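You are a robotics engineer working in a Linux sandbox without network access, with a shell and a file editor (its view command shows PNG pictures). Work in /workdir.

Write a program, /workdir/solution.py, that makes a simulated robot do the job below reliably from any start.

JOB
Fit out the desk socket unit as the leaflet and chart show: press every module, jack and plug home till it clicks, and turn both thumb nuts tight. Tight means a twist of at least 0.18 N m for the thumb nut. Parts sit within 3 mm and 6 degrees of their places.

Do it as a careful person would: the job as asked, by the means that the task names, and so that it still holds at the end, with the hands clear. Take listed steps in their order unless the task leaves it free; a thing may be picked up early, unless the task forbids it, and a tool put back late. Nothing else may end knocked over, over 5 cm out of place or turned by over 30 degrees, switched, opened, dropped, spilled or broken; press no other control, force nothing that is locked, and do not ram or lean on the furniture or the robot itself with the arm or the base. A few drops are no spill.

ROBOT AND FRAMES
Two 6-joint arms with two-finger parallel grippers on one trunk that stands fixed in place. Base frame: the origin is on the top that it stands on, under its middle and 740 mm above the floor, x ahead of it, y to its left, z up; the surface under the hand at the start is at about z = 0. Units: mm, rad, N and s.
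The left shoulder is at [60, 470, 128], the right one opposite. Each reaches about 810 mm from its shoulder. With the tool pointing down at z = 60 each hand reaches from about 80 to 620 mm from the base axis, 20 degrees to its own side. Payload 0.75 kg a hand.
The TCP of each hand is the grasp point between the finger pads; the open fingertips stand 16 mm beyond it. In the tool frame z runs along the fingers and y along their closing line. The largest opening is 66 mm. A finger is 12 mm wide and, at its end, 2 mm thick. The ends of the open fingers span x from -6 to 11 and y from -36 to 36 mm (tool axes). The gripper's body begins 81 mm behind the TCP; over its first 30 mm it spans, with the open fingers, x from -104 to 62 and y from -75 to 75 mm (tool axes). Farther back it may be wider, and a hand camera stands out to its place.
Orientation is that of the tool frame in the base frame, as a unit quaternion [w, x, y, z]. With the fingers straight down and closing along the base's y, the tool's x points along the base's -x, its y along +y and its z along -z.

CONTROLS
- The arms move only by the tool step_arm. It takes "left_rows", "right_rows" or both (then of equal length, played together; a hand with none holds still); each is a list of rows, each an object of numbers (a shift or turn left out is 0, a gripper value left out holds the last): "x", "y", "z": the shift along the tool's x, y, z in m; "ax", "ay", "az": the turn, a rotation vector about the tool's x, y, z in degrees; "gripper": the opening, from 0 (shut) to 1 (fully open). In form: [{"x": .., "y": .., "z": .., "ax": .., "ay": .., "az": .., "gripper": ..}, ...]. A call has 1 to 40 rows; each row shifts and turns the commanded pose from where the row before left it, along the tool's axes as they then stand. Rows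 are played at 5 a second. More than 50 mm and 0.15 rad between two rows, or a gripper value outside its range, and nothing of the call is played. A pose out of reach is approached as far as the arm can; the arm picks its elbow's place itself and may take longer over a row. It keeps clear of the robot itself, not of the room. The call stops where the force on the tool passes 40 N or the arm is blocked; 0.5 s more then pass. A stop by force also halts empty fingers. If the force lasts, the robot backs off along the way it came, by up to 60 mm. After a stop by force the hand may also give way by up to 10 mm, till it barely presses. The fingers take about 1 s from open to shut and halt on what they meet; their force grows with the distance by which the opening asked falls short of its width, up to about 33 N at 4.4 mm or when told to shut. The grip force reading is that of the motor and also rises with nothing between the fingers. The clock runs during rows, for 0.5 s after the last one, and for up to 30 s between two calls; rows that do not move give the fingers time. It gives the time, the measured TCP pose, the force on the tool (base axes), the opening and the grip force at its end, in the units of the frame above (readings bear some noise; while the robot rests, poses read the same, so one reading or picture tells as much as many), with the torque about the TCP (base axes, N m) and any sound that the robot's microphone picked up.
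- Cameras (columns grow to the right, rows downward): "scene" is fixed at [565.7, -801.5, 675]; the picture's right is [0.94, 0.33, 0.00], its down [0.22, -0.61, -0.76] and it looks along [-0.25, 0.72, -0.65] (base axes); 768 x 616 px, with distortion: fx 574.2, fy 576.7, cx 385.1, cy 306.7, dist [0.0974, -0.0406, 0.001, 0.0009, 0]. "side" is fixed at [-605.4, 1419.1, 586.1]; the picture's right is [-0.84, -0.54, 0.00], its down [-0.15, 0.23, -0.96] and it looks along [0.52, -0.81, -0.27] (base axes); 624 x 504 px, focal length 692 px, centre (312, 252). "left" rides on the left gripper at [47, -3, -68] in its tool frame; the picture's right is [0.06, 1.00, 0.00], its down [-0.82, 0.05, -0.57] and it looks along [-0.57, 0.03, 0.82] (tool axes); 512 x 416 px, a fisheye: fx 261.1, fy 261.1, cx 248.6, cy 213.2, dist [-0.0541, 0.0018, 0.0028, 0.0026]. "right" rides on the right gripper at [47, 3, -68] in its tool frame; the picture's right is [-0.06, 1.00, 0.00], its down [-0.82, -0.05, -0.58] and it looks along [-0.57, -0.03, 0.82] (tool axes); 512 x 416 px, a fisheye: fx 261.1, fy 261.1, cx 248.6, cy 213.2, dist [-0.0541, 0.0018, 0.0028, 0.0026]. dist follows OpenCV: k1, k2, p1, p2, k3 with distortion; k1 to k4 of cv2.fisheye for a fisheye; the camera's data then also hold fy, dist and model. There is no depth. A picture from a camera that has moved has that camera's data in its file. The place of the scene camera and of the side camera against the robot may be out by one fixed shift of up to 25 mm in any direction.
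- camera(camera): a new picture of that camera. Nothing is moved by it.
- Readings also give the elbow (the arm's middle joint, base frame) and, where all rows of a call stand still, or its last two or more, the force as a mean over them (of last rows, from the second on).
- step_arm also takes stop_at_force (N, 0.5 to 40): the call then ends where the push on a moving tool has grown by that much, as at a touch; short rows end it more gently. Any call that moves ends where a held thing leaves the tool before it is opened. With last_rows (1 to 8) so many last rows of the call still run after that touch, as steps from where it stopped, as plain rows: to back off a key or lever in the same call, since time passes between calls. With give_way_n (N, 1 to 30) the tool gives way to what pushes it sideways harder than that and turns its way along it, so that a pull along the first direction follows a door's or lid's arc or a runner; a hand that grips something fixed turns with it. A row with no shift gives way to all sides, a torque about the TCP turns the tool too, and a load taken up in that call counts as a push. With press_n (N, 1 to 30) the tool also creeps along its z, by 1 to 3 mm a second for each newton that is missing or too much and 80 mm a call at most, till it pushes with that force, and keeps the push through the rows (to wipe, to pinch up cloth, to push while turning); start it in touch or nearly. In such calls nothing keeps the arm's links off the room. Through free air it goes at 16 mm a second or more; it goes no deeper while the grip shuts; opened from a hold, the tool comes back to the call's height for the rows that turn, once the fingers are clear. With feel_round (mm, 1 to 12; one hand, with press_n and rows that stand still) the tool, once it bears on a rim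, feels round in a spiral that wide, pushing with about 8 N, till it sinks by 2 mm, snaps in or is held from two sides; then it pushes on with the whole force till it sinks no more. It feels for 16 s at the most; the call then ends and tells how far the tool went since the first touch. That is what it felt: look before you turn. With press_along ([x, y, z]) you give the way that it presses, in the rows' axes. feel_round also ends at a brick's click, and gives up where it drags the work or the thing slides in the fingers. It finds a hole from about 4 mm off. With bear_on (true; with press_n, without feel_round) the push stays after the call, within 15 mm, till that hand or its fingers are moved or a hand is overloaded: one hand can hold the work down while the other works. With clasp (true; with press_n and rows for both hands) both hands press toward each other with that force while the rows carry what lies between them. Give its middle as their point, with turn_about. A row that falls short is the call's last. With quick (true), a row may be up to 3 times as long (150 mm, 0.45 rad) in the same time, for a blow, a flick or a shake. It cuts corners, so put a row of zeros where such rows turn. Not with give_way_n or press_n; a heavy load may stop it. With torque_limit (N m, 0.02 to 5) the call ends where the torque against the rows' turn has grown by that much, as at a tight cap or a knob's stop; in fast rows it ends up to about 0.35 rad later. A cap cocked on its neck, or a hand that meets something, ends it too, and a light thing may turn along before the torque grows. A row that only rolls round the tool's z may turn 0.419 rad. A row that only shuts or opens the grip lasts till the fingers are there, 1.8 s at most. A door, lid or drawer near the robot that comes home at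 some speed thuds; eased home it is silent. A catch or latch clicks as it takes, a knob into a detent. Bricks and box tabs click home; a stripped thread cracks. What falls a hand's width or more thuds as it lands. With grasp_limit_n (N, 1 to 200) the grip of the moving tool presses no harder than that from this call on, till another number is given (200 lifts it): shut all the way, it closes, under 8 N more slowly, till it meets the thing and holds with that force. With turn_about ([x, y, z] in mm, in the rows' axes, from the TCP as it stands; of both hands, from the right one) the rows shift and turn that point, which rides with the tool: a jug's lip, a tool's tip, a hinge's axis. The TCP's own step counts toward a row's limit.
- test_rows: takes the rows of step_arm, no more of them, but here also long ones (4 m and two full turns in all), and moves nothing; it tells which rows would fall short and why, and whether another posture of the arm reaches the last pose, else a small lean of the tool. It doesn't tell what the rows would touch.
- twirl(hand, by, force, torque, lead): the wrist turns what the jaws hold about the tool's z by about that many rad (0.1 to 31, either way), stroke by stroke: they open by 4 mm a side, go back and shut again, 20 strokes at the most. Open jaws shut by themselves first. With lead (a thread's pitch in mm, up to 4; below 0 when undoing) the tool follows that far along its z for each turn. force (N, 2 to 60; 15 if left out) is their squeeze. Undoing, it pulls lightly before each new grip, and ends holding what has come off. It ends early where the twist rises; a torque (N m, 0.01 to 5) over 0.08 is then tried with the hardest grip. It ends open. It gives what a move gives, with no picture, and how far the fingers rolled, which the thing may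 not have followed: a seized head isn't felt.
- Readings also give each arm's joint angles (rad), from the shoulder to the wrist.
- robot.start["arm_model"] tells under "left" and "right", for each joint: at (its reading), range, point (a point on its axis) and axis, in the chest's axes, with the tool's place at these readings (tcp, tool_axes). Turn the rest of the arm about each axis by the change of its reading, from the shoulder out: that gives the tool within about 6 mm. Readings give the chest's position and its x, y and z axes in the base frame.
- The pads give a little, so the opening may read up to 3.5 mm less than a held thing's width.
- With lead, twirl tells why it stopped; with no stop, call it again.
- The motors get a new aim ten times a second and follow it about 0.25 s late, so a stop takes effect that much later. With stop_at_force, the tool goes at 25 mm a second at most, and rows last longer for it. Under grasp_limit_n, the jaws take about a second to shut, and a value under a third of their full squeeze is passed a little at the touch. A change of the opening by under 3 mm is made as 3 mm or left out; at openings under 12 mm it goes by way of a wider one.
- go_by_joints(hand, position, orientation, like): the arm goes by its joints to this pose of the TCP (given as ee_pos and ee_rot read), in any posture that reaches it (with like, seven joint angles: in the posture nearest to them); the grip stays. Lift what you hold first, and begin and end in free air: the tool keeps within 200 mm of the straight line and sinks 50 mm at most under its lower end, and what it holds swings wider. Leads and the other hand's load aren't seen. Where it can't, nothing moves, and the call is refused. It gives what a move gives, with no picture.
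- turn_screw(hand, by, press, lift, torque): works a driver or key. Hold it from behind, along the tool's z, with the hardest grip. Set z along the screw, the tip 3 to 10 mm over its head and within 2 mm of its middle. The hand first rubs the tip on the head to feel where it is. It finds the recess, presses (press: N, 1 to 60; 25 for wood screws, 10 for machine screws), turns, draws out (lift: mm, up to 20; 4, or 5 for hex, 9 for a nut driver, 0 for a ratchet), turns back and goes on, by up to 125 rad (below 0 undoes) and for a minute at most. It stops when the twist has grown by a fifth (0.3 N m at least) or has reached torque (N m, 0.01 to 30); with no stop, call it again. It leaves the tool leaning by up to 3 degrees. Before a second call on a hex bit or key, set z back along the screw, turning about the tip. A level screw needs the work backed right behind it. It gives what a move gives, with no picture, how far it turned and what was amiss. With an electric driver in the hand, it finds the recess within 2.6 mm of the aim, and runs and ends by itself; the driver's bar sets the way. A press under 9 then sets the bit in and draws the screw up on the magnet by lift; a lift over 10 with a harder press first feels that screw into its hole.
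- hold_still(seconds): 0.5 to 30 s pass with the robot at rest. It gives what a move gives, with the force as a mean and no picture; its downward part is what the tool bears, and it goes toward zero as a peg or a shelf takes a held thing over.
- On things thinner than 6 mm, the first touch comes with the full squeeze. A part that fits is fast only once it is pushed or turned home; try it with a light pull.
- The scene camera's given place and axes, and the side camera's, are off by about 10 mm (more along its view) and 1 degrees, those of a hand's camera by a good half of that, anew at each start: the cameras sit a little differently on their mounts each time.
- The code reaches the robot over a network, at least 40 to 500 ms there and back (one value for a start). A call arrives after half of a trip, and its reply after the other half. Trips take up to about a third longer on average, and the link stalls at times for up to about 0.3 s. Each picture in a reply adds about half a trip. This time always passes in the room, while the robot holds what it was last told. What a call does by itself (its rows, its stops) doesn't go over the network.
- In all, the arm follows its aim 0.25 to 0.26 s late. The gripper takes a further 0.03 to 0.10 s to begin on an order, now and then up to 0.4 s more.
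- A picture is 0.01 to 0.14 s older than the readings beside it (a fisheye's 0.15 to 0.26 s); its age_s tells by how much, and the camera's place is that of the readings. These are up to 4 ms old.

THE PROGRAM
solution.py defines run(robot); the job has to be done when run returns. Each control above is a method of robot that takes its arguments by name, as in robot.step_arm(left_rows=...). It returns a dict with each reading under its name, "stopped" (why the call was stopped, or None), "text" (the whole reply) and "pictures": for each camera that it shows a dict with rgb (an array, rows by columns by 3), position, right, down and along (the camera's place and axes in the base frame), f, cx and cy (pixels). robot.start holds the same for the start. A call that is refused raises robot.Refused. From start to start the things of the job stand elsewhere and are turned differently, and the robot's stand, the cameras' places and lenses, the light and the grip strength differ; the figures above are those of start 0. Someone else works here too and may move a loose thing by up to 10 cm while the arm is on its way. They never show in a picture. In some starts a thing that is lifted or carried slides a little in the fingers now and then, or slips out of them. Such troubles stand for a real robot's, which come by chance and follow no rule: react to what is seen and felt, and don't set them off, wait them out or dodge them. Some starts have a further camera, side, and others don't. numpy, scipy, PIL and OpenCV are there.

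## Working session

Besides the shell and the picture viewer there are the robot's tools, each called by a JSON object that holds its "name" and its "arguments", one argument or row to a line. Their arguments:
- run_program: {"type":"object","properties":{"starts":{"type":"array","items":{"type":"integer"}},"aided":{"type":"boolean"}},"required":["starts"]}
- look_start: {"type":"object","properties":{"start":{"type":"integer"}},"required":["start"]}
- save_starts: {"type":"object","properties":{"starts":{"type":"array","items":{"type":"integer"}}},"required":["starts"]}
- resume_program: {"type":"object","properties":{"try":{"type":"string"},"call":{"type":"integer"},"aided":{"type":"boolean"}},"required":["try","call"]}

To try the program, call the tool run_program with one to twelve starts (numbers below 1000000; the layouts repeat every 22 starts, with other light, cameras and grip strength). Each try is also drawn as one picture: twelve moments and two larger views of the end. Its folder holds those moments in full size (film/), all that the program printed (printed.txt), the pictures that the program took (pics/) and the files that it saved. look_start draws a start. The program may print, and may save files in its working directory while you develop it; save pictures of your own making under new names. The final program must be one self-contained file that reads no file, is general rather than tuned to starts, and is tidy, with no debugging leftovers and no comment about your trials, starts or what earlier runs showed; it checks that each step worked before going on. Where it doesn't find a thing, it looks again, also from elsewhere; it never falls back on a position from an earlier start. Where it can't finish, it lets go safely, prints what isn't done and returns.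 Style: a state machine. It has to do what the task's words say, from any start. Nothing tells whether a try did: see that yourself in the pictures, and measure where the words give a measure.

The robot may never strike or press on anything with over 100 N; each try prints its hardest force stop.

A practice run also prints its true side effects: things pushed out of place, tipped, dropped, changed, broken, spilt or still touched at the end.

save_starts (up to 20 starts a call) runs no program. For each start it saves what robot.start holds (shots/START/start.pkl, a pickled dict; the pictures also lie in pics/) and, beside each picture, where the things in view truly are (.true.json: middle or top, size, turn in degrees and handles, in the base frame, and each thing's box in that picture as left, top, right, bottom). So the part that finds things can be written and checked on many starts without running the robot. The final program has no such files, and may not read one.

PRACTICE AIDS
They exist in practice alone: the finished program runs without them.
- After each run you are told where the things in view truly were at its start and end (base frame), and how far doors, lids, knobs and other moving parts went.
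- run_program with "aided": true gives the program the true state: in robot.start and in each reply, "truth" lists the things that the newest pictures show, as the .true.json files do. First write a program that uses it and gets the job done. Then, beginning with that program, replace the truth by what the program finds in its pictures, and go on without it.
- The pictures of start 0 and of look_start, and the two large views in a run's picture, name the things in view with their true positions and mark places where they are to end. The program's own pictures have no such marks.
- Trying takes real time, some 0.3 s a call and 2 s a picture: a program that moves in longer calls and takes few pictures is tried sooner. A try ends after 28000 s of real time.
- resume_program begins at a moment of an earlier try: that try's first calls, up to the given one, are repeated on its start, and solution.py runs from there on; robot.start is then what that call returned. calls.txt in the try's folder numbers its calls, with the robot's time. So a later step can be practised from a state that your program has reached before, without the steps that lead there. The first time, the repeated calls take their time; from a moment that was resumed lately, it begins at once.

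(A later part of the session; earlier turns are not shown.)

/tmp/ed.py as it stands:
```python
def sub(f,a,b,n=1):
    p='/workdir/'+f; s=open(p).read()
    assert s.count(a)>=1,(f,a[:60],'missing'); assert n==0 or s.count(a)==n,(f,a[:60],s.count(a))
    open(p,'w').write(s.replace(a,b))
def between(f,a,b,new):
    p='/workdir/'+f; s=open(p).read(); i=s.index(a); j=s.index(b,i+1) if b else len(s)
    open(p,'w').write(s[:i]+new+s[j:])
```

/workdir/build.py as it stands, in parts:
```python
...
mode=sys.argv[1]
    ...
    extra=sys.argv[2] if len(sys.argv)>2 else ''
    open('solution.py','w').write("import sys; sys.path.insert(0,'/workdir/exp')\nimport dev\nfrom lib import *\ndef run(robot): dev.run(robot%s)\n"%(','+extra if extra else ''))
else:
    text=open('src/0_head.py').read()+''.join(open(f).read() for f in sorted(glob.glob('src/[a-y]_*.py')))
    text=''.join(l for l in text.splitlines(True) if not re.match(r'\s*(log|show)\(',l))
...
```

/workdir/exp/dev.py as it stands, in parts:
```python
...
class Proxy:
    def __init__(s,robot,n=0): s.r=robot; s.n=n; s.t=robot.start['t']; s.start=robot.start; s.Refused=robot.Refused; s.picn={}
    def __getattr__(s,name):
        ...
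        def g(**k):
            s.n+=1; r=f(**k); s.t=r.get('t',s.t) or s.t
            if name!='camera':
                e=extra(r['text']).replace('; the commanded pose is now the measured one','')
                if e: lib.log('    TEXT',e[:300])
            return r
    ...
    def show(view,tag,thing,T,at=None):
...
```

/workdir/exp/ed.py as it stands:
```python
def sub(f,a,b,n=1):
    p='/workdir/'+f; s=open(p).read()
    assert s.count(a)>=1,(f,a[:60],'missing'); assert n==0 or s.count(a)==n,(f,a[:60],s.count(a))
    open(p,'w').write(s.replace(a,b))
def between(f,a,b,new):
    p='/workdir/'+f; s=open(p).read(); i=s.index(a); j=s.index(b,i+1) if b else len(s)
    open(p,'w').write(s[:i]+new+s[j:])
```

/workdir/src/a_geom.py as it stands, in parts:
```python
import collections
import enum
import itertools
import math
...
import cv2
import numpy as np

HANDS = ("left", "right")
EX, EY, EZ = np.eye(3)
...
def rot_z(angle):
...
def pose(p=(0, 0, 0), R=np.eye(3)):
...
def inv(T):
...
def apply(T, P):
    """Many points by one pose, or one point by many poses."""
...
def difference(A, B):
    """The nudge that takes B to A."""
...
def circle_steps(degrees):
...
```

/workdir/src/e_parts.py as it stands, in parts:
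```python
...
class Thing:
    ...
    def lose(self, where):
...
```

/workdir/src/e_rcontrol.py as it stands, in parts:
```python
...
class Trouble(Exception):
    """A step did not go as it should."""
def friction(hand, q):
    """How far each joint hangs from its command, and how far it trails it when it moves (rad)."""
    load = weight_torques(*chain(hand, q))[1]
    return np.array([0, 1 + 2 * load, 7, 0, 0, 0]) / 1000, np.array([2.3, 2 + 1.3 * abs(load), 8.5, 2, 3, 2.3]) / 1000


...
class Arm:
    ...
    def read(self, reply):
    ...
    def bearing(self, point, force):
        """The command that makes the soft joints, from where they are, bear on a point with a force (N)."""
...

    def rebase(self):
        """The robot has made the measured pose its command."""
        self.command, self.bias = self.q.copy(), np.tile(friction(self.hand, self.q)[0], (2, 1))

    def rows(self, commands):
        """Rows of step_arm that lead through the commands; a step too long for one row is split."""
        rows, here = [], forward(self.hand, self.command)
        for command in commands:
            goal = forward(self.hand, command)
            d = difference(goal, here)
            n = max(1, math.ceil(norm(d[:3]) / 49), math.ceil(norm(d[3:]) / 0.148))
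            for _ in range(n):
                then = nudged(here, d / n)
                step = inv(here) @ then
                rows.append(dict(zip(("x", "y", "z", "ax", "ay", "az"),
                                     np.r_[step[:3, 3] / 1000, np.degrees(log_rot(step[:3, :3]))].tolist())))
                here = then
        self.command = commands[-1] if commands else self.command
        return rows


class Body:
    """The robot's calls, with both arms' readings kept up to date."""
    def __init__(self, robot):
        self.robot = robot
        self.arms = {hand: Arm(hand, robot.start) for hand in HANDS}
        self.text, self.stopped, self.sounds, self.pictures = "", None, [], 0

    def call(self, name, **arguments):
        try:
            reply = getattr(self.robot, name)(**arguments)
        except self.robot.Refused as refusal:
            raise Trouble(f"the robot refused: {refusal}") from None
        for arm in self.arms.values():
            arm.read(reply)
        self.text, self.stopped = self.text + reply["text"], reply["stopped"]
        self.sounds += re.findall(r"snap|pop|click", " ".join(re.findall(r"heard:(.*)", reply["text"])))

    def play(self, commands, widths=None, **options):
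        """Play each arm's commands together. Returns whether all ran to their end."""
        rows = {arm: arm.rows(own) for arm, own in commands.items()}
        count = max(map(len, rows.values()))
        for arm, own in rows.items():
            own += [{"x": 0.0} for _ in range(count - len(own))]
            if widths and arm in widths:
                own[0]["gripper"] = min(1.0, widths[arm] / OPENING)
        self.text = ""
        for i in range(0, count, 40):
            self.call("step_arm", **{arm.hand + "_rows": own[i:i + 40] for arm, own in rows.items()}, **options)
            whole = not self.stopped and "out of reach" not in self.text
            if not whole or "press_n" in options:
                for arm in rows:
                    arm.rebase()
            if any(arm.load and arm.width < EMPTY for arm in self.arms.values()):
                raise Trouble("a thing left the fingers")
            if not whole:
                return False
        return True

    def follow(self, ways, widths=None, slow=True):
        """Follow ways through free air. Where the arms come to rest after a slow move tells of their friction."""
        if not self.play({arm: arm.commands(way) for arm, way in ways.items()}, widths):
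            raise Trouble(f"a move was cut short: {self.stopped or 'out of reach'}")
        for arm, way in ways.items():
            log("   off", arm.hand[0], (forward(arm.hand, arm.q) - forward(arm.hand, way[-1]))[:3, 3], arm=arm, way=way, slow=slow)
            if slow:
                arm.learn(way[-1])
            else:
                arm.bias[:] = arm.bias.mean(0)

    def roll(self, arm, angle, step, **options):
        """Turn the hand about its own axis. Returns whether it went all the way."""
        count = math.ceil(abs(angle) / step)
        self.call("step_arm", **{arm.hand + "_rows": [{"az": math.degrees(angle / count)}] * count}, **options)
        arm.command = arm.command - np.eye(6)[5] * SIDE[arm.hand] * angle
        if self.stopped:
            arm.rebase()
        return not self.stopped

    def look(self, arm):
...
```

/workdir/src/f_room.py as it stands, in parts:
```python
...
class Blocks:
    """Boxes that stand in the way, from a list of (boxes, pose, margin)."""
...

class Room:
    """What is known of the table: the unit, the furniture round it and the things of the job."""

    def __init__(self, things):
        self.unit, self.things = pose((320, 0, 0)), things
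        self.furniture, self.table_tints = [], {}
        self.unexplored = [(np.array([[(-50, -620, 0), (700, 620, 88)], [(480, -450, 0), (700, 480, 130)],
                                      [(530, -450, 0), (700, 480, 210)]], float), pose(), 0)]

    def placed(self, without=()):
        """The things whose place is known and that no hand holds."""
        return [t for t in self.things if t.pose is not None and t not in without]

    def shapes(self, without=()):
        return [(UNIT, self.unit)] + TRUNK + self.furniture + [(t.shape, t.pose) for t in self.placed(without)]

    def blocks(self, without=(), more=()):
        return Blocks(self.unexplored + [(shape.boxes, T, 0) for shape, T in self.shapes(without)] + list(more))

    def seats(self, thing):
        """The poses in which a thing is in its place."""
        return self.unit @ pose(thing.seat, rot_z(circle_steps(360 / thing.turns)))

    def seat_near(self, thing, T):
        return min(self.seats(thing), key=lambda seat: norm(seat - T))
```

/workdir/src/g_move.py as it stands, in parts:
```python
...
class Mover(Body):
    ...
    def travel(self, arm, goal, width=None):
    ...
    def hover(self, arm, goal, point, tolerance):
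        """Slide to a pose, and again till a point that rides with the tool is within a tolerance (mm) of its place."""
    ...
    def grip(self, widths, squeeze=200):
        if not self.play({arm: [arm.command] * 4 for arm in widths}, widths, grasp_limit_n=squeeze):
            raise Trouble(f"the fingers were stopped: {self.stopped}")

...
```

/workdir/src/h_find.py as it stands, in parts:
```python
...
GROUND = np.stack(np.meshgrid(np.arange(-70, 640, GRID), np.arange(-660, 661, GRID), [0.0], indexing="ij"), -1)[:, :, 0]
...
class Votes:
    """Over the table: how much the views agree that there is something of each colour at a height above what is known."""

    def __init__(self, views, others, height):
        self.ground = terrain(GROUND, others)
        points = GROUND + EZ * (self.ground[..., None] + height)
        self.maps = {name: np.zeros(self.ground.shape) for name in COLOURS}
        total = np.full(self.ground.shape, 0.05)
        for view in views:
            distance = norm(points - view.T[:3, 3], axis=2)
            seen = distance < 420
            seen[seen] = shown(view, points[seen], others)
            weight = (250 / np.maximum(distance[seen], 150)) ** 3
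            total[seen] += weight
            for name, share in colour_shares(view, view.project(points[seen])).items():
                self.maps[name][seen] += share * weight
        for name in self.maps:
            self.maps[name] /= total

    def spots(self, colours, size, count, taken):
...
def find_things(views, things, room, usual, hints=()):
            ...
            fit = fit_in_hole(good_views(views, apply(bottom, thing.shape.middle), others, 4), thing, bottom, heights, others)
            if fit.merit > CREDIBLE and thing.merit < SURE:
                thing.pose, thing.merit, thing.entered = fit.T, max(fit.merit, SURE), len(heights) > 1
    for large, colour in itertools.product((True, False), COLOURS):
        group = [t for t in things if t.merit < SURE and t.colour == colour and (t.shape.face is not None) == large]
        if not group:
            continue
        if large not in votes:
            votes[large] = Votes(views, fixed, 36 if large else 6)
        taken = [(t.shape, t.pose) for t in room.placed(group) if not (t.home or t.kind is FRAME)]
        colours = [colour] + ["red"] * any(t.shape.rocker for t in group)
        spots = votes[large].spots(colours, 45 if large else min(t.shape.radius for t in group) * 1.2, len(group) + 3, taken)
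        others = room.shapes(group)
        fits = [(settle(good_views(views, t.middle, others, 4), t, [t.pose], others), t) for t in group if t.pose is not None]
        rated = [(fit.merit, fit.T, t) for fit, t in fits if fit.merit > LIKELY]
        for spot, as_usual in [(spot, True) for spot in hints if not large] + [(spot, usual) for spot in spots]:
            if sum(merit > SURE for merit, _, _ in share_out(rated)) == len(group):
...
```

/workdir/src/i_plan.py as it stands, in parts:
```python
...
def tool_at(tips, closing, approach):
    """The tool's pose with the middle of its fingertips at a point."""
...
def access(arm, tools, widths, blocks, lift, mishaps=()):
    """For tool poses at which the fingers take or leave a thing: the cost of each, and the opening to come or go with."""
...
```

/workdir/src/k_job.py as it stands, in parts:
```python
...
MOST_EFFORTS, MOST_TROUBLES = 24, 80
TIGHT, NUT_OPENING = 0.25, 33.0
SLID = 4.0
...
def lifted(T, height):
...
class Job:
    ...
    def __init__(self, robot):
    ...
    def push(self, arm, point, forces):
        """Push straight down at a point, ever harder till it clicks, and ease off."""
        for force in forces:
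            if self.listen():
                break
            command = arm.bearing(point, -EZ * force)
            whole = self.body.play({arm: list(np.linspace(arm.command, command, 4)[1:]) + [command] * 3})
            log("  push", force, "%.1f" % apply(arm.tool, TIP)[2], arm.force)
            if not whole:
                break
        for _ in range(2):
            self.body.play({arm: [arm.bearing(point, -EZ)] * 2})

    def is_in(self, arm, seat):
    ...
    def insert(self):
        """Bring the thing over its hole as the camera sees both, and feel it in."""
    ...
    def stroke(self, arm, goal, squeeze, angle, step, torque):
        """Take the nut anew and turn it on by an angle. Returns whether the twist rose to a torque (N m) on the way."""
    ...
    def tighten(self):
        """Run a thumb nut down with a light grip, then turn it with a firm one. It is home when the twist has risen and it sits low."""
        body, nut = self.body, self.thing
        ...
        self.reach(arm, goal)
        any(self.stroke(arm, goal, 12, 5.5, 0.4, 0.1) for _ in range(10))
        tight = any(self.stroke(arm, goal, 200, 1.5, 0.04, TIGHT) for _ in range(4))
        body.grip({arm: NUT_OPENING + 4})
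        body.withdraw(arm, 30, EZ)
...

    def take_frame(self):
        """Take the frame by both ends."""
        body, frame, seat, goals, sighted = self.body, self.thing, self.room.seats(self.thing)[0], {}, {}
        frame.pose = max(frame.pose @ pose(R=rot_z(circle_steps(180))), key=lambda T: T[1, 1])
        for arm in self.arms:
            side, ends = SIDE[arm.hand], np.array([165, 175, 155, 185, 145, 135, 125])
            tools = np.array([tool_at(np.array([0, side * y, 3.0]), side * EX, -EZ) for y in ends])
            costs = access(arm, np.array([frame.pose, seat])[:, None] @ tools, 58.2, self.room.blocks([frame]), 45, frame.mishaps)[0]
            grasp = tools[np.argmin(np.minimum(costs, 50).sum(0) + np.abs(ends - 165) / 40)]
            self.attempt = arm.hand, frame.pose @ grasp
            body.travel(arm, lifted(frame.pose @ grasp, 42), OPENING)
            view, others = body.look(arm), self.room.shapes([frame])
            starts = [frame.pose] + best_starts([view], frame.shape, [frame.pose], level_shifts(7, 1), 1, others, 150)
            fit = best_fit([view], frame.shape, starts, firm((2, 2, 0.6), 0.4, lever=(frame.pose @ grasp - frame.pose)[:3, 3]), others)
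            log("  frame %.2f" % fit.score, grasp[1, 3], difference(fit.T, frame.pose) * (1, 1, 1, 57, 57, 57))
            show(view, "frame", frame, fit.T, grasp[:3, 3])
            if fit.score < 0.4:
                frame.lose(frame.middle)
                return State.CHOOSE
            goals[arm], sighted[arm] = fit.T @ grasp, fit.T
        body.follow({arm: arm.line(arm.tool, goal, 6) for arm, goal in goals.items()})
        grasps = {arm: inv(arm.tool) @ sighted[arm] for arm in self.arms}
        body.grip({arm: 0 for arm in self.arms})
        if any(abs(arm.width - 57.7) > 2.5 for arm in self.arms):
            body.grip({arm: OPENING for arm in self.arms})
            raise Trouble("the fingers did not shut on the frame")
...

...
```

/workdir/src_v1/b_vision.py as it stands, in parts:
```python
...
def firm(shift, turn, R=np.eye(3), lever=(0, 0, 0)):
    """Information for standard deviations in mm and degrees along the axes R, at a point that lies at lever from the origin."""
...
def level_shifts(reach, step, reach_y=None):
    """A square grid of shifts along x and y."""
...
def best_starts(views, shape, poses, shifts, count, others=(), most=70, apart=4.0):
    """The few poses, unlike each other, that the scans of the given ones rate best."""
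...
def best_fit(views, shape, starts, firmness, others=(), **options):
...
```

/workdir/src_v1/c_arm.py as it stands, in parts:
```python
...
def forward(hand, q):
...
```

View /workdir/v/a.png

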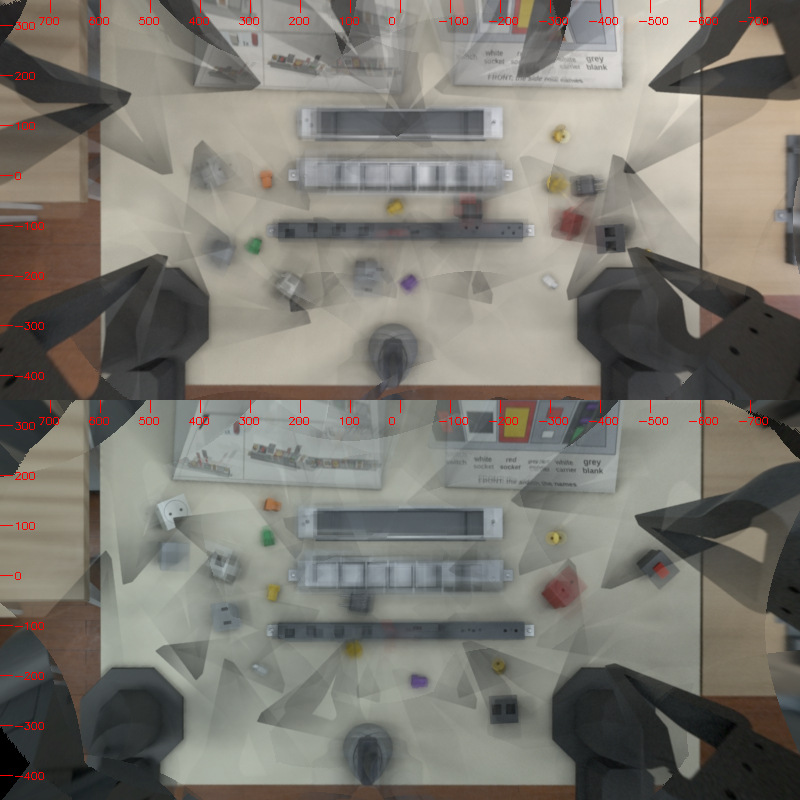

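```bash
cd /workdir
python - <<'E'
import sys; sys.path.insert(0,'/workdir/exp')
from ed import *
sub('src/0_head.py',"import numpy as np\n","import numpy as np\nfrom scipy.spatial.transform import Rotation\n") if 'import numpy' in open('src/0_head.py').read() else sub('src/a_geom.py',"import numpy as np\n","import numpy as np\nfrom scipy.spatial.transform import Rotation\n")
f='src/e_rcontrol.py'
sub(f,"np.array([2.3, 2 + 1.3 * abs(load), 8.5, 2, 3, 2.3])","np.array([2.3, 4.5 + 0.8 * abs(load), 7.3, 2, 2, 1.5])")
between(f,"    def rebase(self):","    def rows(self","")
sub(f,"""        self.text, self.stopped, self.sounds, self.pictures = "", None, [], 0
""","""        self.text, self.stopped, self.sounds, self.pictures = "", None, [], 0
        for arm in self.arms.values():
            self.relax(arm)
""")
sub(f,"""    def play(self, commands""",'''    def relax(self, arm):
        """Command an arm to stay just where it is, so that it presses on nothing and its command is known again."""
        arm.command, arm.bias, stopped = arm.q - friction(arm.hand, arm.q)[0], np.zeros((2, 6)), self.stopped
        T = forward(arm.hand, arm.command)
        with contextlib.suppress(Trouble):
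            self.call("go_by_joints", hand=arm.hand, position=T[:3, 3].tolist(), like=np.insert(arm.q, 2, 0).tolist(),
                      orientation=np.roll(Rotation.from_matrix(T[:3, :3]).as_quat(), 1).tolist())
        self.stopped = stopped

    def play(self, commands''')
sub(f,"""                    arm.rebase()
            if any""","""                    self.relax(arm)
            if any""")
sub(f,"arm.bias[:] = arm.bias.mean(0)","arm.bias[:] = 0")
sub(f,"""        if self.stopped:
            arm.rebase()
""","""        if self.stopped:
            self.relax(arm)
""")
sub(f,"""        except self.robot.Refused as refusal:
""","""        except self.robot.Refused as refusal:
            log("REFUSED", name, refusal)
""")
sub('src/a_geom.py',"import collections\n","import collections\nimport contextlib\n")
f='src/g_move.py'
sub(f,"""        if not self.play({arm: [arm.command] * 4 for arm in widths}, widths, grasp_limit_n=squeeze):""",
"""        if not any(self.play({arm: [arm.command] * 4 for arm in widths}, widths, grasp_limit_n=squeeze) for _ in range(2)):""")
f='src/k_job.py'
sub(f,"""        for _ in range(2):
            self.body.play({arm: [arm.bearing(point, -EZ)] * 2})
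""","""        self.body.relax(arm)
""")
sub(f,"""        any(self.stroke(arm, goal, 12, 5.5, 0.4, 0.1) for _ in range(10))
        tight = any(self.stroke(arm, goal, 200, 1.5, 0.04, TIGHT) for _ in range(4))
""","""        any(self.stroke(arm, goal, 18, 5.5, 0.4, 0.1) for _ in range(10))
        stops = itertools.accumulate(self.stroke(arm, goal, 200, 1.2, 0.04, torque) for torque in TIGHTENING)
        tight = 2 in stops
""")
sub(f,"TIGHT, NUT_OPENING = 0.25, 33.0","TIGHTENING, NUT_OPENING = (0.28, 0.28, 0.25, 0.25, 0.21, 0.21), 33.0")
between(f,"    def take_frame(self):","        body.grip({arm: 0 for arm in self.arms})",'''    def take_frame(self):
        """Take the frame by both ends."""
        body, frame, seat, grasps = self.body, self.thing, self.room.seats(self.thing)[0], {}
        frame.pose = max(frame.pose @ pose(R=rot_z(circle_steps(180))), key=lambda T: T[1, 1])
        for arm in self.arms:
            side, ends = SIDE[arm.hand], np.array([165, 175, 155, 185, 145, 135, 125])
            tools = np.array([tool_at(np.array([0, side * y, 3.0]), side * EX, -EZ) for y in ends])
            costs = access(arm, np.array([frame.pose, seat])[:, None] @ tools, 58.2, self.room.blocks([frame]), 45, frame.mishaps)[0]
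            tool, sighted = tools[np.argmin(np.minimum(costs, 50).sum(0) + np.abs(ends - 165) / 40)], frame.pose
            self.attempt = arm.hand, frame.pose @ tool
            body.travel(arm, lifted(frame.pose @ tool, 42), OPENING)
            for reach in (7, 2):
                view, others = body.look(arm), self.room.shapes([frame])
                starts = [sighted] + best_starts([view], frame.shape, [sighted], level_shifts(reach, 1), 1, others, 150)
                fit = best_fit([view], frame.shape, starts, firm((2, 2, 0.6), 0.4, lever=(sighted @ tool - sighted)[:3, 3]), others)
                log("  frame %.2f" % fit.score, tool[1, 3], difference(fit.T, sighted) * (1, 1, 1, 57, 57, 57))
                show(view, "frame", frame, fit.T, tool[:3, 3])
                if fit.score < 0.4:
                    frame.lose(frame.middle)
                    raise Trouble("the frame is no longer there")
                sighted = fit.T
                body.hover(arm, lifted(sighted @ tool, 13), TIP, 1.3)
            self.reach(arm, sighted @ tool)
            grasps[arm] = inv(arm.tool) @ sighted
''')
f='src/f_room.py'
sub(f,"""    def blocks(self, without=(), more=()):
        return Blocks(self.unexplored + [""","""    def blocks(self, without=(), more=()):
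        return Blocks(self.unexplored + [(BEYOND_TABLE, self.unit, 0)] + [""")
sub(f,"""

class Room:""","""TABLE = np.array([(-410, -585), (260, 585)])
BEYOND_TABLE = np.array([[(-100, 590, 0), (400, 700, 30)], [(-100, 700, 0), (400, 900, 320)], [(-400, -900, 0), (400, -720, 120)],
                         [(380, -700, 0), (500, 700, 800)]], float)


class Room:""")
f='src/h_find.py'
sub(f,"    def __init__(self, views, others, height):","    def __init__(self, views, others, unit_pose, height):")
sub(f,"""        for name in self.maps:
            self.maps[name] /= total
""","""        local = apply(inv(unit_pose), GROUND)[..., :2]
        for name in self.maps:
            self.maps[name] *= ((local > TABLE[0]) & (local < TABLE[1])).all(-1) / total
""")
sub(f,"Votes(views, fixed, 36 if large else 6)","Votes(views, fixed, room.unit, 36 if large else 6)")
E
grep -n "rebase" src/*.py; grep -n "^TRUNK +=" -A6 src/f_room.py; python build.py dev; python build.py final; python -c "import solution"; python build.py dev
```

```text
87:TRUNK += [(solid_shape(np.concatenate([round_boxes(107, 0, 10), round_boxes(73, 10, 85), round_boxes(58, 85, 160),
88-                                       [[(-200, -55, 0), (-70, 55, 75)]]])), pose(shoulder(hand) * (1, 1, 0))) for hand in HANDS]
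89-TABLE = np.array([(-410, -585), (260, 585)])
90-BEYOND_TABLE = np.array([[(-100, 590, 0), (400, 700, 30)], [(-100, 700, 0), (400, 900, 320)], [(-400, -900, 0), (400, -720, 120)],
91-                         [(380, -700, 0), (500, 700, 800)]], float)
92-
93-
2546 lines
```

```bash
cd /workdir; python - <<'E'
import sys; sys.path.insert(0,'/workdir/exp')
from ed import *
f='src/e_rcontrol.py'
sub(f,"""        T = forward(arm.hand, arm.command)
        with contextlib.suppress(Trouble):
            self.call("go_by_joints", hand=arm.hand, position=T[:3, 3].tolist(), like=np.insert(arm.q, 2, 0).tolist(),
""","""        T = forward(arm.hand, arm.command)
        with contextlib.suppress(Trouble):
            self.call("go_by_joints", hand=arm.hand, position=apply(T, -arm.offset[3:]) - arm.offset[:3], like=np.insert(arm.q, 2, 0).tolist(),
""")
sub(f,"position=apply(T, -arm.offset[3:]) - arm.offset[:3], like=np.insert(arm.q, 2, 0).tolist(),\n                      orientation=np.roll(Rotation.from_matrix(T[:3, :3]).as_quat(), 1).tolist())",
"position=(apply(T, -arm.offset[3:]) - arm.offset[:3]).tolist(),\n                      orientation=np.roll(Rotation.from_matrix(T[:3, :3]).as_quat(), 1).tolist(), like=np.insert(arm.q, 2, 0).tolist())")
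f='exp/dev.py'
sub(f,"            if name!='camera':","            if r.get('truth'): pickle.dump((s.n,r['truth']),s.truths); s.truths.flush()\n            if name!='camera':")
sub(f,"s.picn={}","s.picn={}; s.truths=open('truth.pkl','wb')")
E
rm -rf runs/01[0-9]_* runs/02[0-6]_*; python build.py dev "stop=lambda job,state: job.body.robot.t>4500"; cat solution.py
```

```text
import sys; sys.path.insert(0,'/workdir/exp')
import dev
from lib import *
def run(robot): dev.run(robot,stop=lambda job,state: job.body.robot.t>4500)
```

{"name": "run_program", "arguments": {
  "starts": [0,2,3,4,6,7,8,9,10,11],
  "aided": true
}}

```text
start 0: the program ran to its end; ended at 2361 s after 972 calls; force stops 0; side effects: none; picture: runs/031_start0/film.png
truly, at the start (base frame, mm): top frame middle [445.0, -15.0, 17.0], turned -90.0 degrees; switch module middle [444.0, -270.0, 24.0], turned -92.0 degrees; socket module middle [434.0, 233.0, 21.0], turned 162.0 degrees; socket module middle [464.0, -457.0, 21.0], turned 51.0 degrees; charging module middle [73.0, 151.0, 21.0], turned -139.0 degrees; jack carrier middle [453.0, -371.0, 21.0], turned -135.0 degrees; jack carrier middle [415.0, 333.0, 21.0], turned 125.0 degrees; blank module middle [104.0, 253.0, 21.0], turned -152.0 degrees; network jack middle [339.0, 371.0, 9.0], turned 66.0 degrees; video jack middle [292.0, 197.0, 9.0], turned 101.0 degrees; network jack middle [198.0, 174.0, 9.0], turned 64.0 degrees; audio jack middle [142.0, -95.0, 9.0], turned -145.0 degrees; memory stick middle [235.0, 5.0, 40.0], turned -90.0 degrees; receiver dongle middle [283.0, -248.0, 4.0], turned 116.0 degrees; video dongle middle [235.0, -95.0, 50.0], turned -90.0 degrees; phone charger middle [322.0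, -352.0, 12.0], turned 32.0 degrees
truly, at the end (base frame, mm): top frame middle [445.0, -15.0, 17.0], turned -90.0 degrees; switch module middle [345.0, 129.0, 32.0], turned 90.0 degrees; socket module middle [345.0, 81.0, 29.0], turned 90.0 degrees; socket module middle [345.0, 33.0, 29.0], turned 90.0 degrees; charging module middle [345.0, -15.0, 29.0], turned -90.0 degrees; jack carrier middle [345.0, -63.0, 29.0], turned -90.0 degrees; jack carrier middle [345.0, -111.0, 29.0], turned 90.0 degrees; blank module middle [345.0, -159.0, 29.0], turned 90.0 degrees; network jack middle [357.0, -111.0, 47.0], turned -90.0 degrees; video jack middle [356.0, -63.0, 47.0], turned 90.0 degrees; network jack middle [333.0, -111.0, 47.0], turned 90.0 degrees; audio jack middle [334.0, -63.0, 47.0], turned 89.0 degrees; memory stick middle [235.0, 5.0, 40.0], turned -90.0 degrees; receiver dongle middle [283.0, -248.0, 4.0], turned 116.0 degrees; video dongle middle [235.0, -95.0, 50.0], turned -90.0 degrees; phone charger middle [322.0, -352.0, 12.0], turned 32.0 degrees
Not done: yellow jack, orange jack, top frame, left thumb nut, right thumb nut, safety plug, charger, receiver, memory stick, video dongle

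start 2: the program ran to its end; ended at 2643 s after 1420 calls; force stops 4, the hardest at 43 N; side effects: none; picture: runs/031_start2/film.png
truly, at the start (base frame, mm): top frame middle [445.0, -65.0, 17.0], turned -90.0 degrees; switch module middle [453.0, -329.0, 24.0], turned 98.0 degrees; socket module middle [128.0, -15.0, 21.0], turned 114.0 degrees; socket module middle [388.0, -411.0, 21.0], turned 61.0 degrees; charging module middle [375.0, 389.0, 21.0], turned 123.0 degrees; jack carrier middle [131.0, -112.0, 21.0], turned 145.0 degrees; jack carrier middle [280.0, 206.0, 21.0], turned -116.0 degrees; blank module middle [372.0, 241.0, 21.0], turned -116.0 degrees; network jack middle [413.0, 170.0, 9.0], turned 171.0 degrees; video jack middle [472.0, 182.0, 9.0], turned 157.0 degrees; network jack middle [89.0, 203.0, 9.0], turned 144.0 degrees; audio jack middle [208.0, 276.0, 9.0], turned 131.0 degrees; memory stick middle [235.0, -45.0, 40.0], turned -90.0 degrees; receiver dongle middle [400.0, -340.0, 4.0], turned -178.0 degrees; video dongle middle [235.0, -145.0, 50.0], turned -90.0 degrees; phone charger middle [282.0, -15.0, 23.0], turned 90.0 degrees
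truly, at the end (base frame, mm): top frame middle [445.0, -65.0, 17.0], turned -90.0 degrees; switch module middle [345.0, 79.0, 32.0], turned -90.0 degrees; socket module middle [345.0, 31.0, 29.0], turned -90.0 degrees; socket module middle [345.0, -17.0, 29.0], turned 90.0 degrees; charging module middle [345.0, -65.0, 29.0], turned -90.0 degrees; jack carrier middle [345.0, -113.0, 29.0], turned 90.0 degrees; jack carrier middle [345.0, -161.0, 29.0], turned 90.0 degrees; blank module middle [345.0, -209.0, 29.0], turned 0.0 degrees; network jack middle [357.0, -161.0, 47.0], turned 90.0 degrees; video jack middle [356.0, -113.0, 47.0], turned -90.0 degrees; network jack middle [333.0, -161.0, 47.0], turned -90.0 degrees; audio jack middle [334.0, -113.0, 47.0], turned -89.0 degrees; memory stick middle [235.0, -45.0, 40.0], turned -90.0 degrees; receiver dongle middle [400.0, -340.0, 4.0], turned -178.0 degrees; video dongle middle [235.0, -145.0, 50.0], turned -90.0 degrees; phone charger middle [283.0, -46.0, 12.0], turned 90.0 degrees
Not done: purple jack, green jack, yellow jack, orange jack, top frame, left thumb nut, right thumb nut, safety plug, charger, receiver, memory stick, video dongle

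start 3: the program ran to its end; ended at 1742 s after 928 calls; force stops 0; side effects: none; picture: runs/031_start3/film.png
truly, at the start (base frame, mm): top frame middle [445.0, -65.0, 17.0], turned -90.0 degrees; switch module middle [369.0, -565.0, 24.0], turned -47.0 degrees; socket module middle [465.0, 399.0, 21.0], turned 112.0 degrees; socket module middle [307.0, -375.0, 21.0], turned 132.0 degrees; charging module middle [260.0, 279.0, 21.0], turned -81.0 degrees; jack carrier middle [77.0, -275.0, 21.0], turned -177.0 degrees; jack carrier middle [357.0, 282.0, 21.0], turned -20.0 degrees; blank module middle [391.0, 399.0, 21.0], turned 88.0 degrees; network jack middle [308.0, 189.0, 9.0], turned 78.0 degrees; video jack middle [136.0, -102.0, 9.0], turned 175.0 degrees; network jack middle [482.0, 193.0, 9.0], turned 168.0 degrees; audio jack middle [418.0, 200.0, 9.0], turned -78.0 degrees; memory stick middle [235.0, -45.0, 40.0], turned -90.0 degrees; receiver dongle middle [158.0, 216.0, 4.0], turned -26.0 degrees; video dongle middle [235.0, -145.0, 50.0], turned -90.0 degrees; phone charger middle [292.0, 26.0, 12.0], turned -7.0 degrees
truly, at the end (base frame, mm): top frame middle [445.0, -65.0, 17.0], turned -90.0 degrees; switch module middle [345.0, 79.0, 32.0], turned -90.0 degrees; socket module middle [345.0, 31.0, 29.0], turned 90.0 degrees; socket module middle [345.0, -17.0, 29.0], turned -90.0 degrees; charging module middle [345.0, -65.0, 29.0], turned 90.0 degrees; jack carrier middle [345.0, -113.0, 29.0], turned 90.0 degrees; jack carrier middle [345.0, -161.0, 29.0], turned -90.0 degrees; blank module middle [345.0, -209.0, 29.0], turned 0.0 degrees; network jack middle [356.0, -161.0, 47.0], turned 90.0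 degrees; video jack middle [356.0, -113.0, 47.0], turned -90.0 degrees; network jack middle [334.0, -161.0, 47.0], turned -90.0 degrees; audio jack middle [310.0, -345.0, 15.0], turned 45.0 degrees; memory stick middle [235.0, -45.0, 40.0], turned -90.0 degrees; receiver dongle middle [158.0, 216.0, 4.0], turned -26.0 degrees; video dongle middle [235.0, -145.0, 50.0], turned -90.0 degrees; phone charger middle [292.0, 26.0, 12.0], turned -7.0 degrees
Not done: purple jack, green jack, top frame, left thumb nut, right thumb nut, safety plug, charger, receiver, memory stick, video dongle

start 4: the program ran to its end; ended at 2045 s after 784 calls; force stops 0; side effects: none; picture: runs/031_start4/film.png
truly, at the start (base frame, mm): top frame middle [395.0, 35.0, 17.0], turned -90.0 degrees; switch module middle [94.0, -28.0, 24.0], turned 169.0 degrees; socket module middle [263.0, 332.0, 21.0], turned -46.0 degrees; socket module middle [53.0, -294.0, 21.0], turned -121.0 degrees; charging module middle [103.0, 174.0, 21.0], turned 13.0 degrees; jack carrier middle [224.0, -127.0, 21.0], turned -178.0 degrees; jack carrier middle [83.0, 323.0, 21.0], turned 105.0 degrees; blank module middle [340.0, 434.0, 21.0], turned -66.0 degrees; network jack middle [345.0, 362.0, 9.0], turned 125.0 degrees; video jack middle [295.0, 266.0, 11.0], turned 176.0 degrees; network jack middle [393.0, 288.0, 9.0], turned -106.0 degrees; audio jack middle [113.0, -129.0, 9.0], turned -170.0 degrees; memory stick middle [185.0, 55.0, 40.0], turned -90.0 degrees; receiver dongle middle [220.0, -292.0, 4.0], turned 131.0 degrees; video dongle middle [185.0, -45.0, 50.0], turned -90.0 degrees; phone charger middle [239.0, -20.0, 12.0], turned 173.0 degrees
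truly, at the end (base frame, mm): top frame middle [295.0, 35.0, 43.0], turned -90.0 degrees; switch module middle [295.0, 179.0, 32.0], turned 90.0 degrees; socket module middle [295.0, 131.0, 29.0], turned -90.0 degrees; socket module middle [295.0, 83.0, 29.0], turned 90.0 degrees; charging module middle [295.0, 35.0, 29.0], turned 90.0 degrees; jack carrier middle [295.0, -13.0, 29.0], turned -90.0 degrees; jack carrier middle [295.0, -61.0, 29.0], turned -90.0 degrees; blank module middle [295.0, -109.0, 29.0], turned 90.0 degrees; network jack middle [307.0, -61.0, 47.0], turned -90.0 degrees; video jack middle [307.0, -13.0, 47.0], turned 90.0 degrees; network jack middle [284.0, -61.0, 47.0], turned -90.0 degrees; audio jack middle [284.0, -13.0, 47.0], turned -90.0 degrees; memory stick middle [185.0, 55.0, 40.0], turned -90.0 degrees; receiver dongle middle [220.0, -292.0, 4.0], turned 131.0 degrees; video dongle middle [229.0, -59.0, 16.0], turned -140.0 degrees; phone charger middle [243.0, -20.0, 12.0], turned 173.0 degrees
Not done: charger, receiver, memory stick, video dongle

start 6: the program ran to its end; ended at 1877 s after 905 calls; force stops 0; side effects: none; picture: runs/031_start6/film.png
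truly, at the start (base frame, mm): top frame middle [443.0, -15.0, 17.0], turned -91.0 degrees; switch module middle [239.0, -367.0, 24.0], turned -1.0 degrees; socket module middle [289.0, 299.0, 21.0], turned 139.0 degrees; socket module middle [325.0, -336.0, 21.0], turned -90.0 degrees; charging module middle [161.0, 350.0, 21.0], turned 110.0 degrees; jack carrier middle [339.0, -518.0, 21.0], turned 12.0 degrees; jack carrier middle [284.0, -20.0, 21.0], turned -171.0 degrees; blank module middle [255.0, 451.0, 21.0], turned 122.0 degrees; network jack middle [425.0, 234.0, 9.0], turned 96.0 degrees; video jack middle [180.0, -14.0, 9.0], turned -1.0 degrees; network jack middle [286.0, -90.0, 9.0], turned -21.0 degrees; audio jack middle [429.0, 401.0, 9.0], turned -51.0 degrees; memory stick middle [235.0, 5.0, 40.0], turned -90.0 degrees; receiver dongle middle [386.0, -30.0, 4.0], turned 180.0 degrees; video dongle middle [235.0, -95.0, 50.0], turned -90.0 degrees; phone charger middle [404.0, -346.0, 12.0], turned -25.0 degrees
truly, at the end (base frame, mm): top frame middle [443.0, -15.0, 17.0], turned -91.0 degrees; switch module middle [345.0, 129.0, 32.0], turned -90.0 degrees; socket module middle [345.0, 81.0, 29.0], turned 90.0 degrees; socket module middle [345.0, 33.0, 29.0], turned 90.0 degrees; charging module middle [345.0, -15.0, 29.0], turned -90.0 degrees; jack carrier middle [345.0, -63.0, 29.0], turned 90.0 degrees; jack carrier middle [345.0, -111.0, 29.0], turned -90.0 degrees; blank module middle [345.0, -159.0, 29.0], turned 0.0 degrees; network jack middle [356.0, -111.0, 47.0], turned 90.0 degrees; video jack middle [357.0, -63.0, 47.0], turned -90.0 degrees; network jack middle [333.0, -111.0, 47.0], turned 90.0 degrees; audio jack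 middle [334.0, -63.0, 47.0], turned -91.0 degrees; memory stick middle [235.0, 5.0, 40.0], turned -90.0 degrees; receiver dongle middle [386.0, -30.0, 4.0], turned 180.0 degrees; video dongle middle [235.0, -95.0, 50.0], turned -90.0 degrees; phone charger middle [404.0, -346.0, 12.0], turned -25.0 degrees
Not done: purple jack, green jack, top frame, left thumb nut, right thumb nut, safety plug, charger, receiver, memory stick, video dongle

start 7: the program ran to its end; ended at 1721 s after 623 calls; force stops 0; side effects: none; picture: runs/031_start7/film.png
truly, at the start (base frame, mm): top frame middle [445.0, -65.0, 17.0], turned -90.0 degrees; switch module middle [131.0, -194.0, 24.0], turned 153.0 degrees; socket module middle [234.0, 404.0, 21.0], turned -168.0 degrees; socket module middle [8.0, -253.0, 21.0], turned 103.0 degrees; charging module middle [350.0, 312.0, 21.0], turned 45.0 degrees; jack carrier middle [227.0, -514.0, 21.0], turned -14.0 degrees; jack carrier middle [323.0, 201.0, 21.0], turned -155.0 degrees; blank module middle [212.0, 300.0, 21.0], turned -124.0 degrees; network jack middle [480.0, 203.0, 9.0], turned 21.0 degrees; video jack middle [287.0, -200.0, 9.0], turned -24.0 degrees; network jack middle [427.0, 193.0, 9.0], turned 73.0 degrees; audio jack middle [126.0, 184.0, 9.0], turned 47.0 degrees; memory stick middle [235.0, -45.0, 40.0], turned -90.0 degrees; receiver dongle middle [392.0, -311.0, 4.0], turned 129.0 degrees; video dongle middle [235.0, -145.0, 50.0], turned -90.0 degrees; phone charger middle [342.0, -312.0, 13.0], turned -167.0 degrees
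truly, at the end (base frame, mm): top frame middle [445.0, -65.0, 17.0], turned -90.0 degrees; switch module middle [285.0, 8.0, 32.0], turned 95.0 degrees; socket module middle [345.0, 31.0, 29.0], turned -90.0 degrees; socket module middle [345.0, -17.0, 29.0], turned -90.0 degrees; charging module middle [345.0, -65.0, 29.0], turned 90.0 degrees; jack carrier middle [345.0, -113.0, 29.0], turned -90.0 degrees; jack carrier middle [345.0, -161.0, 29.0], turned -90.0 degrees; blank module middle [345.0, -209.0, 29.0], turned 0.0 degrees; network jack middle [480.0, 203.0, 9.0], turned 21.0 degrees; video jack middle [287.0, -200.0, 9.0], turned -24.0 degrees; network jack middle [427.0, 193.0, 9.0], turned 73.0 degrees; audio jack middle [126.0, 184.0, 9.0], turned 47.0 degrees; memory stick middle [235.0, -45.0, 40.0], turned -90.0 degrees; receiver dongle middle [392.0, -311.0, 4.0], turned 129.0 degrees; video dongle middle [235.0, -145.0, 50.0], turned -90.0 degrees; phone charger middle [342.0, -312.0, 13.0], turned -167.0 degrees
Not done: switch, purple jack, green jack, yellow jack, orange jack, top frame, left thumb nut, right thumb nut, safety plug, charger, receiver, memory stick, video dongle

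start 8: the program ran to its end; ended at 2019 s after 878 calls; force stops 0; side effects: none; picture: runs/031_start8/film.png
truly, at the start (base frame, mm): top frame middle [445.0, -15.0, 17.0], turned -90.0 degrees; switch module middle [275.0, -157.0, 24.0], turned 1.0 degrees; socket module middle [345.0, 360.0, 21.0], turned 113.0 degrees; socket module middle [249.0, -357.0, 21.0], turned 165.0 degrees; charging module middle [153.0, 53.0, 21.0], turned 88.0 degrees; jack carrier middle [225.0, -442.0, 21.0], turned 94.0 degrees; jack carrier middle [123.0, 205.0, 21.0], turned 145.0 degrees; blank module middle [191.0, 339.0, 21.0], turned 161.0 degrees; network jack middle [283.0, -3.0, 9.0], turned 32.0 degrees; video jack middle [133.0, -32.0, 9.0], turned -136.0 degrees; network jack middle [334.0, 251.0, 9.0], turned 94.0 degrees; audio jack middle [205.0, 274.0, 9.0], turned -113.0 degrees; memory stick middle [235.0, 5.0, 40.0], turned -90.0 degrees; receiver dongle middle [132.0, -314.0, 4.0], turned 138.0 degrees; video dongle middle [235.0, -95.0, 50.0], turned -90.0 degrees; phone charger middle [321.0, -397.0, 12.0], turned -173.0 degrees
truly, at the end (base frame, mm): top frame middle [345.0, -15.0, 43.0], turned -90.0 degrees; switch module middle [345.0, 129.0, 32.0], turned -90.0 degrees; socket module middle [345.0, 81.0, 29.0], turned 90.0 degrees; socket module middle [345.0, 33.0, 29.0], turned 90.0 degrees; charging module middle [345.0, -15.0, 29.0], turned -90.0 degrees; jack carrier middle [345.0, -63.0, 29.0], turned -90.0 degrees; jack carrier middle [345.0, -111.0, 29.0], turned -90.0 degrees; blank module middle [345.0, -159.0, 29.0], turned -90.0 degrees; network jack middle [357.0, -111.0, 47.0], turned -90.0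 degrees; video jack middle [357.0, -63.0, 47.0], turned -90.0 degrees; network jack middle [334.0, -111.0, 47.0], turned 90.0 degrees; audio jack middle [334.0, -63.0, 47.0], turned 90.0 degrees; memory stick middle [357.0, -15.0, 66.0], turned -90.0 degrees; receiver dongle middle [59.0, -8.0, 4.0], turned -158.0 degrees; video dongle middle [355.0, -63.0, 87.0], turned -89.0 degrees; phone charger middle [345.0, 81.0, 63.0], turned -90.0 degrees
Not done: receiver

start 9: the program ran to its end; ended at 4088 s after 1654 calls; force stops 4, the hardest at 41 N; side effects: none; picture: runs/031_start9/film.png
truly, at the start (base frame, mm): top frame middle [445.0, -15.0, 17.0], turned -90.0 degrees; switch module middle [501.0, -368.0, 24.0], turned -7.0 degrees; socket module middle [426.0, 462.0, 21.0], turned -61.0 degrees; socket module middle [467.0, -270.0, 21.0], turned 98.0 degrees; charging module middle [286.0, 314.0, 21.0], turned 149.0 degrees; jack carrier middle [387.0, -425.0, 21.0], turned -179.0 degrees; jack carrier middle [142.0, 159.0, 21.0], turned -179.0 degrees; blank module middle [429.0, 344.0, 21.0], turned -114.0 degrees; network jack middle [136.0, 95.0, 9.0], turned -122.0 degrees; video jack middle [205.0, 367.0, 9.0], turned 13.0 degrees; network jack middle [156.0, -175.0, 9.0], turned -14.0 degrees; audio jack middle [378.0, 252.0, 9.0], turned -45.0 degrees; memory stick middle [235.0, 5.0, 40.0], turned -90.0 degrees; receiver dongle middle [195.0, 21.0, 4.0], turned -114.0 degrees; video dongle middle [235.0, -95.0, 50.0], turned -90.0 degrees; phone charger middle [126.0, -286.0, 12.0], turned -135.0 degrees
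truly, at the end (base frame, mm): top frame middle [345.0, -15.0, 43.0], turned -90.0 degrees; switch module middle [345.0, 129.0, 32.0], turned 90.0 degrees; socket module middle [345.0, 81.0, 29.0], turned -90.0 degrees; socket module middle [345.0, 33.0, 29.0], turned 90.0 degrees; charging module middle [345.0, -15.0, 29.0], turned -90.0 degrees; jack carrier middle [345.0, -63.0, 29.0], turned -90.0 degrees; jack carrier middle [345.0, -111.0, 29.0], turned -90.0 degrees; blank module middle [345.0, -159.0, 29.0], turned 90.0 degrees; network jack middle [357.0, -111.0, 47.0], turned 90.0 degrees; video jack middle [357.0, -63.0, 47.0], turned 91.0 degrees; network jack middle [334.0, -111.0, 47.0], turned -90.0 degrees; audio jack middle [334.0, -63.0, 47.0], turned 89.0 degrees; memory stick middle [396.0, 32.0, 5.0], turned -11.0 degrees; receiver dongle middle [357.0, -15.0, 57.0], turned 89.0 degrees; video dongle middle [357.0, -63.0, 87.0], turned -90.0 degrees; phone charger middle [345.0, 82.0, 63.0], turned -90.0 degrees
Not done: receiver, memory stick

start 10: the program ran to its end; ended at 1715 s after 810 calls; force stops 0; side effects: none; picture: runs/031_start10/film.png
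truly, at the start (base frame, mm): top frame middle [395.0, -65.0, 17.0], turned -90.0 degrees; switch module middle [62.0, -233.0, 24.0], turned 56.0 degrees; socket module middle [408.0, 209.0, 21.0], turned 161.0 degrees; socket module middle [347.0, -420.0, 21.0], turned -12.0 degrees; charging module middle [307.0, 323.0, 21.0], turned 120.0 degrees; jack carrier middle [257.0, -449.0, 21.0], turned -79.0 degrees; jack carrier middle [188.0, 330.0, 21.0], turned 130.0 degrees; blank module middle [18.0, 114.0, 21.0], turned -28.0 degrees; network jack middle [287.0, 218.0, 9.0], turned 86.0 degrees; video jack middle [231.0, 90.0, 9.0], turned -86.0 degrees; network jack middle [230.0, 37.0, 9.0], turned -86.0 degrees; audio jack middle [239.0, -44.0, 9.0], turned 158.0 degrees; memory stick middle [185.0, -45.0, 40.0], turned -90.0 degrees; receiver dongle middle [452.0, -221.0, 4.0], turned -121.0 degrees; video dongle middle [185.0, -145.0, 50.0], turned -90.0 degrees; phone charger middle [371.0, -339.0, 12.0], turned -90.0 degrees
truly, at the end (base frame, mm): top frame middle [390.0, -59.0, 17.0], turned -94.0 degrees; switch module middle [356.0, 98.0, 38.0], turned -91.0 degrees; socket module middle [295.0, 31.0, 29.0], turned -90.0 degrees; socket module middle [295.0, -17.0, 29.0], turned 90.0 degrees; charging module middle [295.0, -65.0, 29.0], turned -90.0 degrees; jack carrier middle [262.0, -347.0, 23.0], turned 45.0 degrees; jack carrier middle [295.0, -161.0, 29.0], turned -90.0 degrees; blank module middle [295.0, -209.0, 29.0], turned -179.0 degrees; network jack middle [287.0, 218.0, 9.0], turned 86.0 degrees; video jack middle [231.0, 90.0, 9.0], turned -86.0 degrees; network jack middle [230.0, 37.0, 9.0], turned -86.0 degrees; audio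 jack middle [239.0, -44.0, 9.0], turned 158.0 degrees; memory stick middle [185.0, -45.0, 40.0], turned -90.0 degrees; receiver dongle middle [452.0, -221.0, 4.0], turned -121.0 degrees; video dongle middle [143.0, -141.0, 17.0], turned -92.0 degrees; phone charger middle [371.0, -339.0, 12.0], turned -90.0 degrees
Not done: switch, black carrier, purple jack, green jack, yellow jack, orange jack, top frame, left thumb nut, right thumb nut, safety plug, charger, receiver, memory stick, video dongle

start 11: the program ran to its end; ended at 1864 s after 927 calls; force stops 1, the hardest at 40 N; side effects: none; picture: runs/031_start11/film.png
truly, at the start (base frame, mm): top frame middle [445.0, -15.0, 17.0], turned -90.0 degrees; switch module middle [222.0, -453.0, 24.0], turned -139.0 degrees; socket module middle [316.0, 254.0, 21.0], turned -40.0 degrees; socket module middle [508.0, -473.0, 21.0], turned 46.0 degrees; charging module middle [350.0, 330.0, 21.0], turned -98.0 degrees; jack carrier middle [336.0, -360.0, 21.0], turned 59.0 degrees; jack carrier middle [35.0, 183.0, 21.0], turned -27.0 degrees; blank module middle [471.0, 460.0, 21.0], turned -71.0 degrees; network jack middle [434.0, 322.0, 9.0], turned 81.0 degrees; video jack middle [292.0, 69.0, 9.0], turned -104.0 degrees; network jack middle [96.0, 343.0, 9.0], turned 152.0 degrees; audio jack middle [488.0, 237.0, 9.0], turned -172.0 degrees; memory stick middle [235.0, 5.0, 40.0], turned -90.0 degrees; receiver dongle middle [390.0, -49.0, 4.0], turned -19.0 degrees; video dongle middle [235.0, -95.0, 50.0], turned -90.0 degrees; phone charger middle [140.0, 67.0, 12.0], turned -67.0 degrees
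truly, at the end (base frame, mm): top frame middle [445.0, -15.0, 17.0], turned -90.0 degrees; switch module middle [345.0, 129.0, 32.0], turned 90.0 degrees; socket module middle [345.0, 81.0, 29.0], turned -90.0 degrees; socket module middle [345.0, 33.0, 29.0], turned 90.0 degrees; charging module middle [345.0, -15.0, 29.0], turned 90.0 degrees; jack carrier middle [345.0, -63.0, 29.0], turned 90.0 degrees; jack carrier middle [345.0, -111.0, 29.0], turned -90.0 degrees; blank module middle [345.0, -159.0, 29.0], turned 0.0 degrees; network jack middle [357.0, -111.0, 47.0], turned 90.0 degrees; video jack middle [319.0, -360.0, 15.0], turned -180.0 degrees; network jack middle [334.0, -111.0, 47.0], turned 90.0 degrees; audio jack middle [334.0, -63.0, 47.0], turned 90.0 degrees; memory stick middle [235.0, 5.0, 40.0], turned -90.0 degrees; receiver dongle middle [390.0, -49.0, 4.0], turned -19.0 degrees; video dongle middle [235.0, -95.0, 50.0], turned -90.0 degrees; phone charger middle [140.0, 67.0, 12.0], turned -67.0 degrees
Not done: purple jack, green jack, top frame, left thumb nut, right thumb nut, safety plug, charger, receiver, memory stick, video dongle
```

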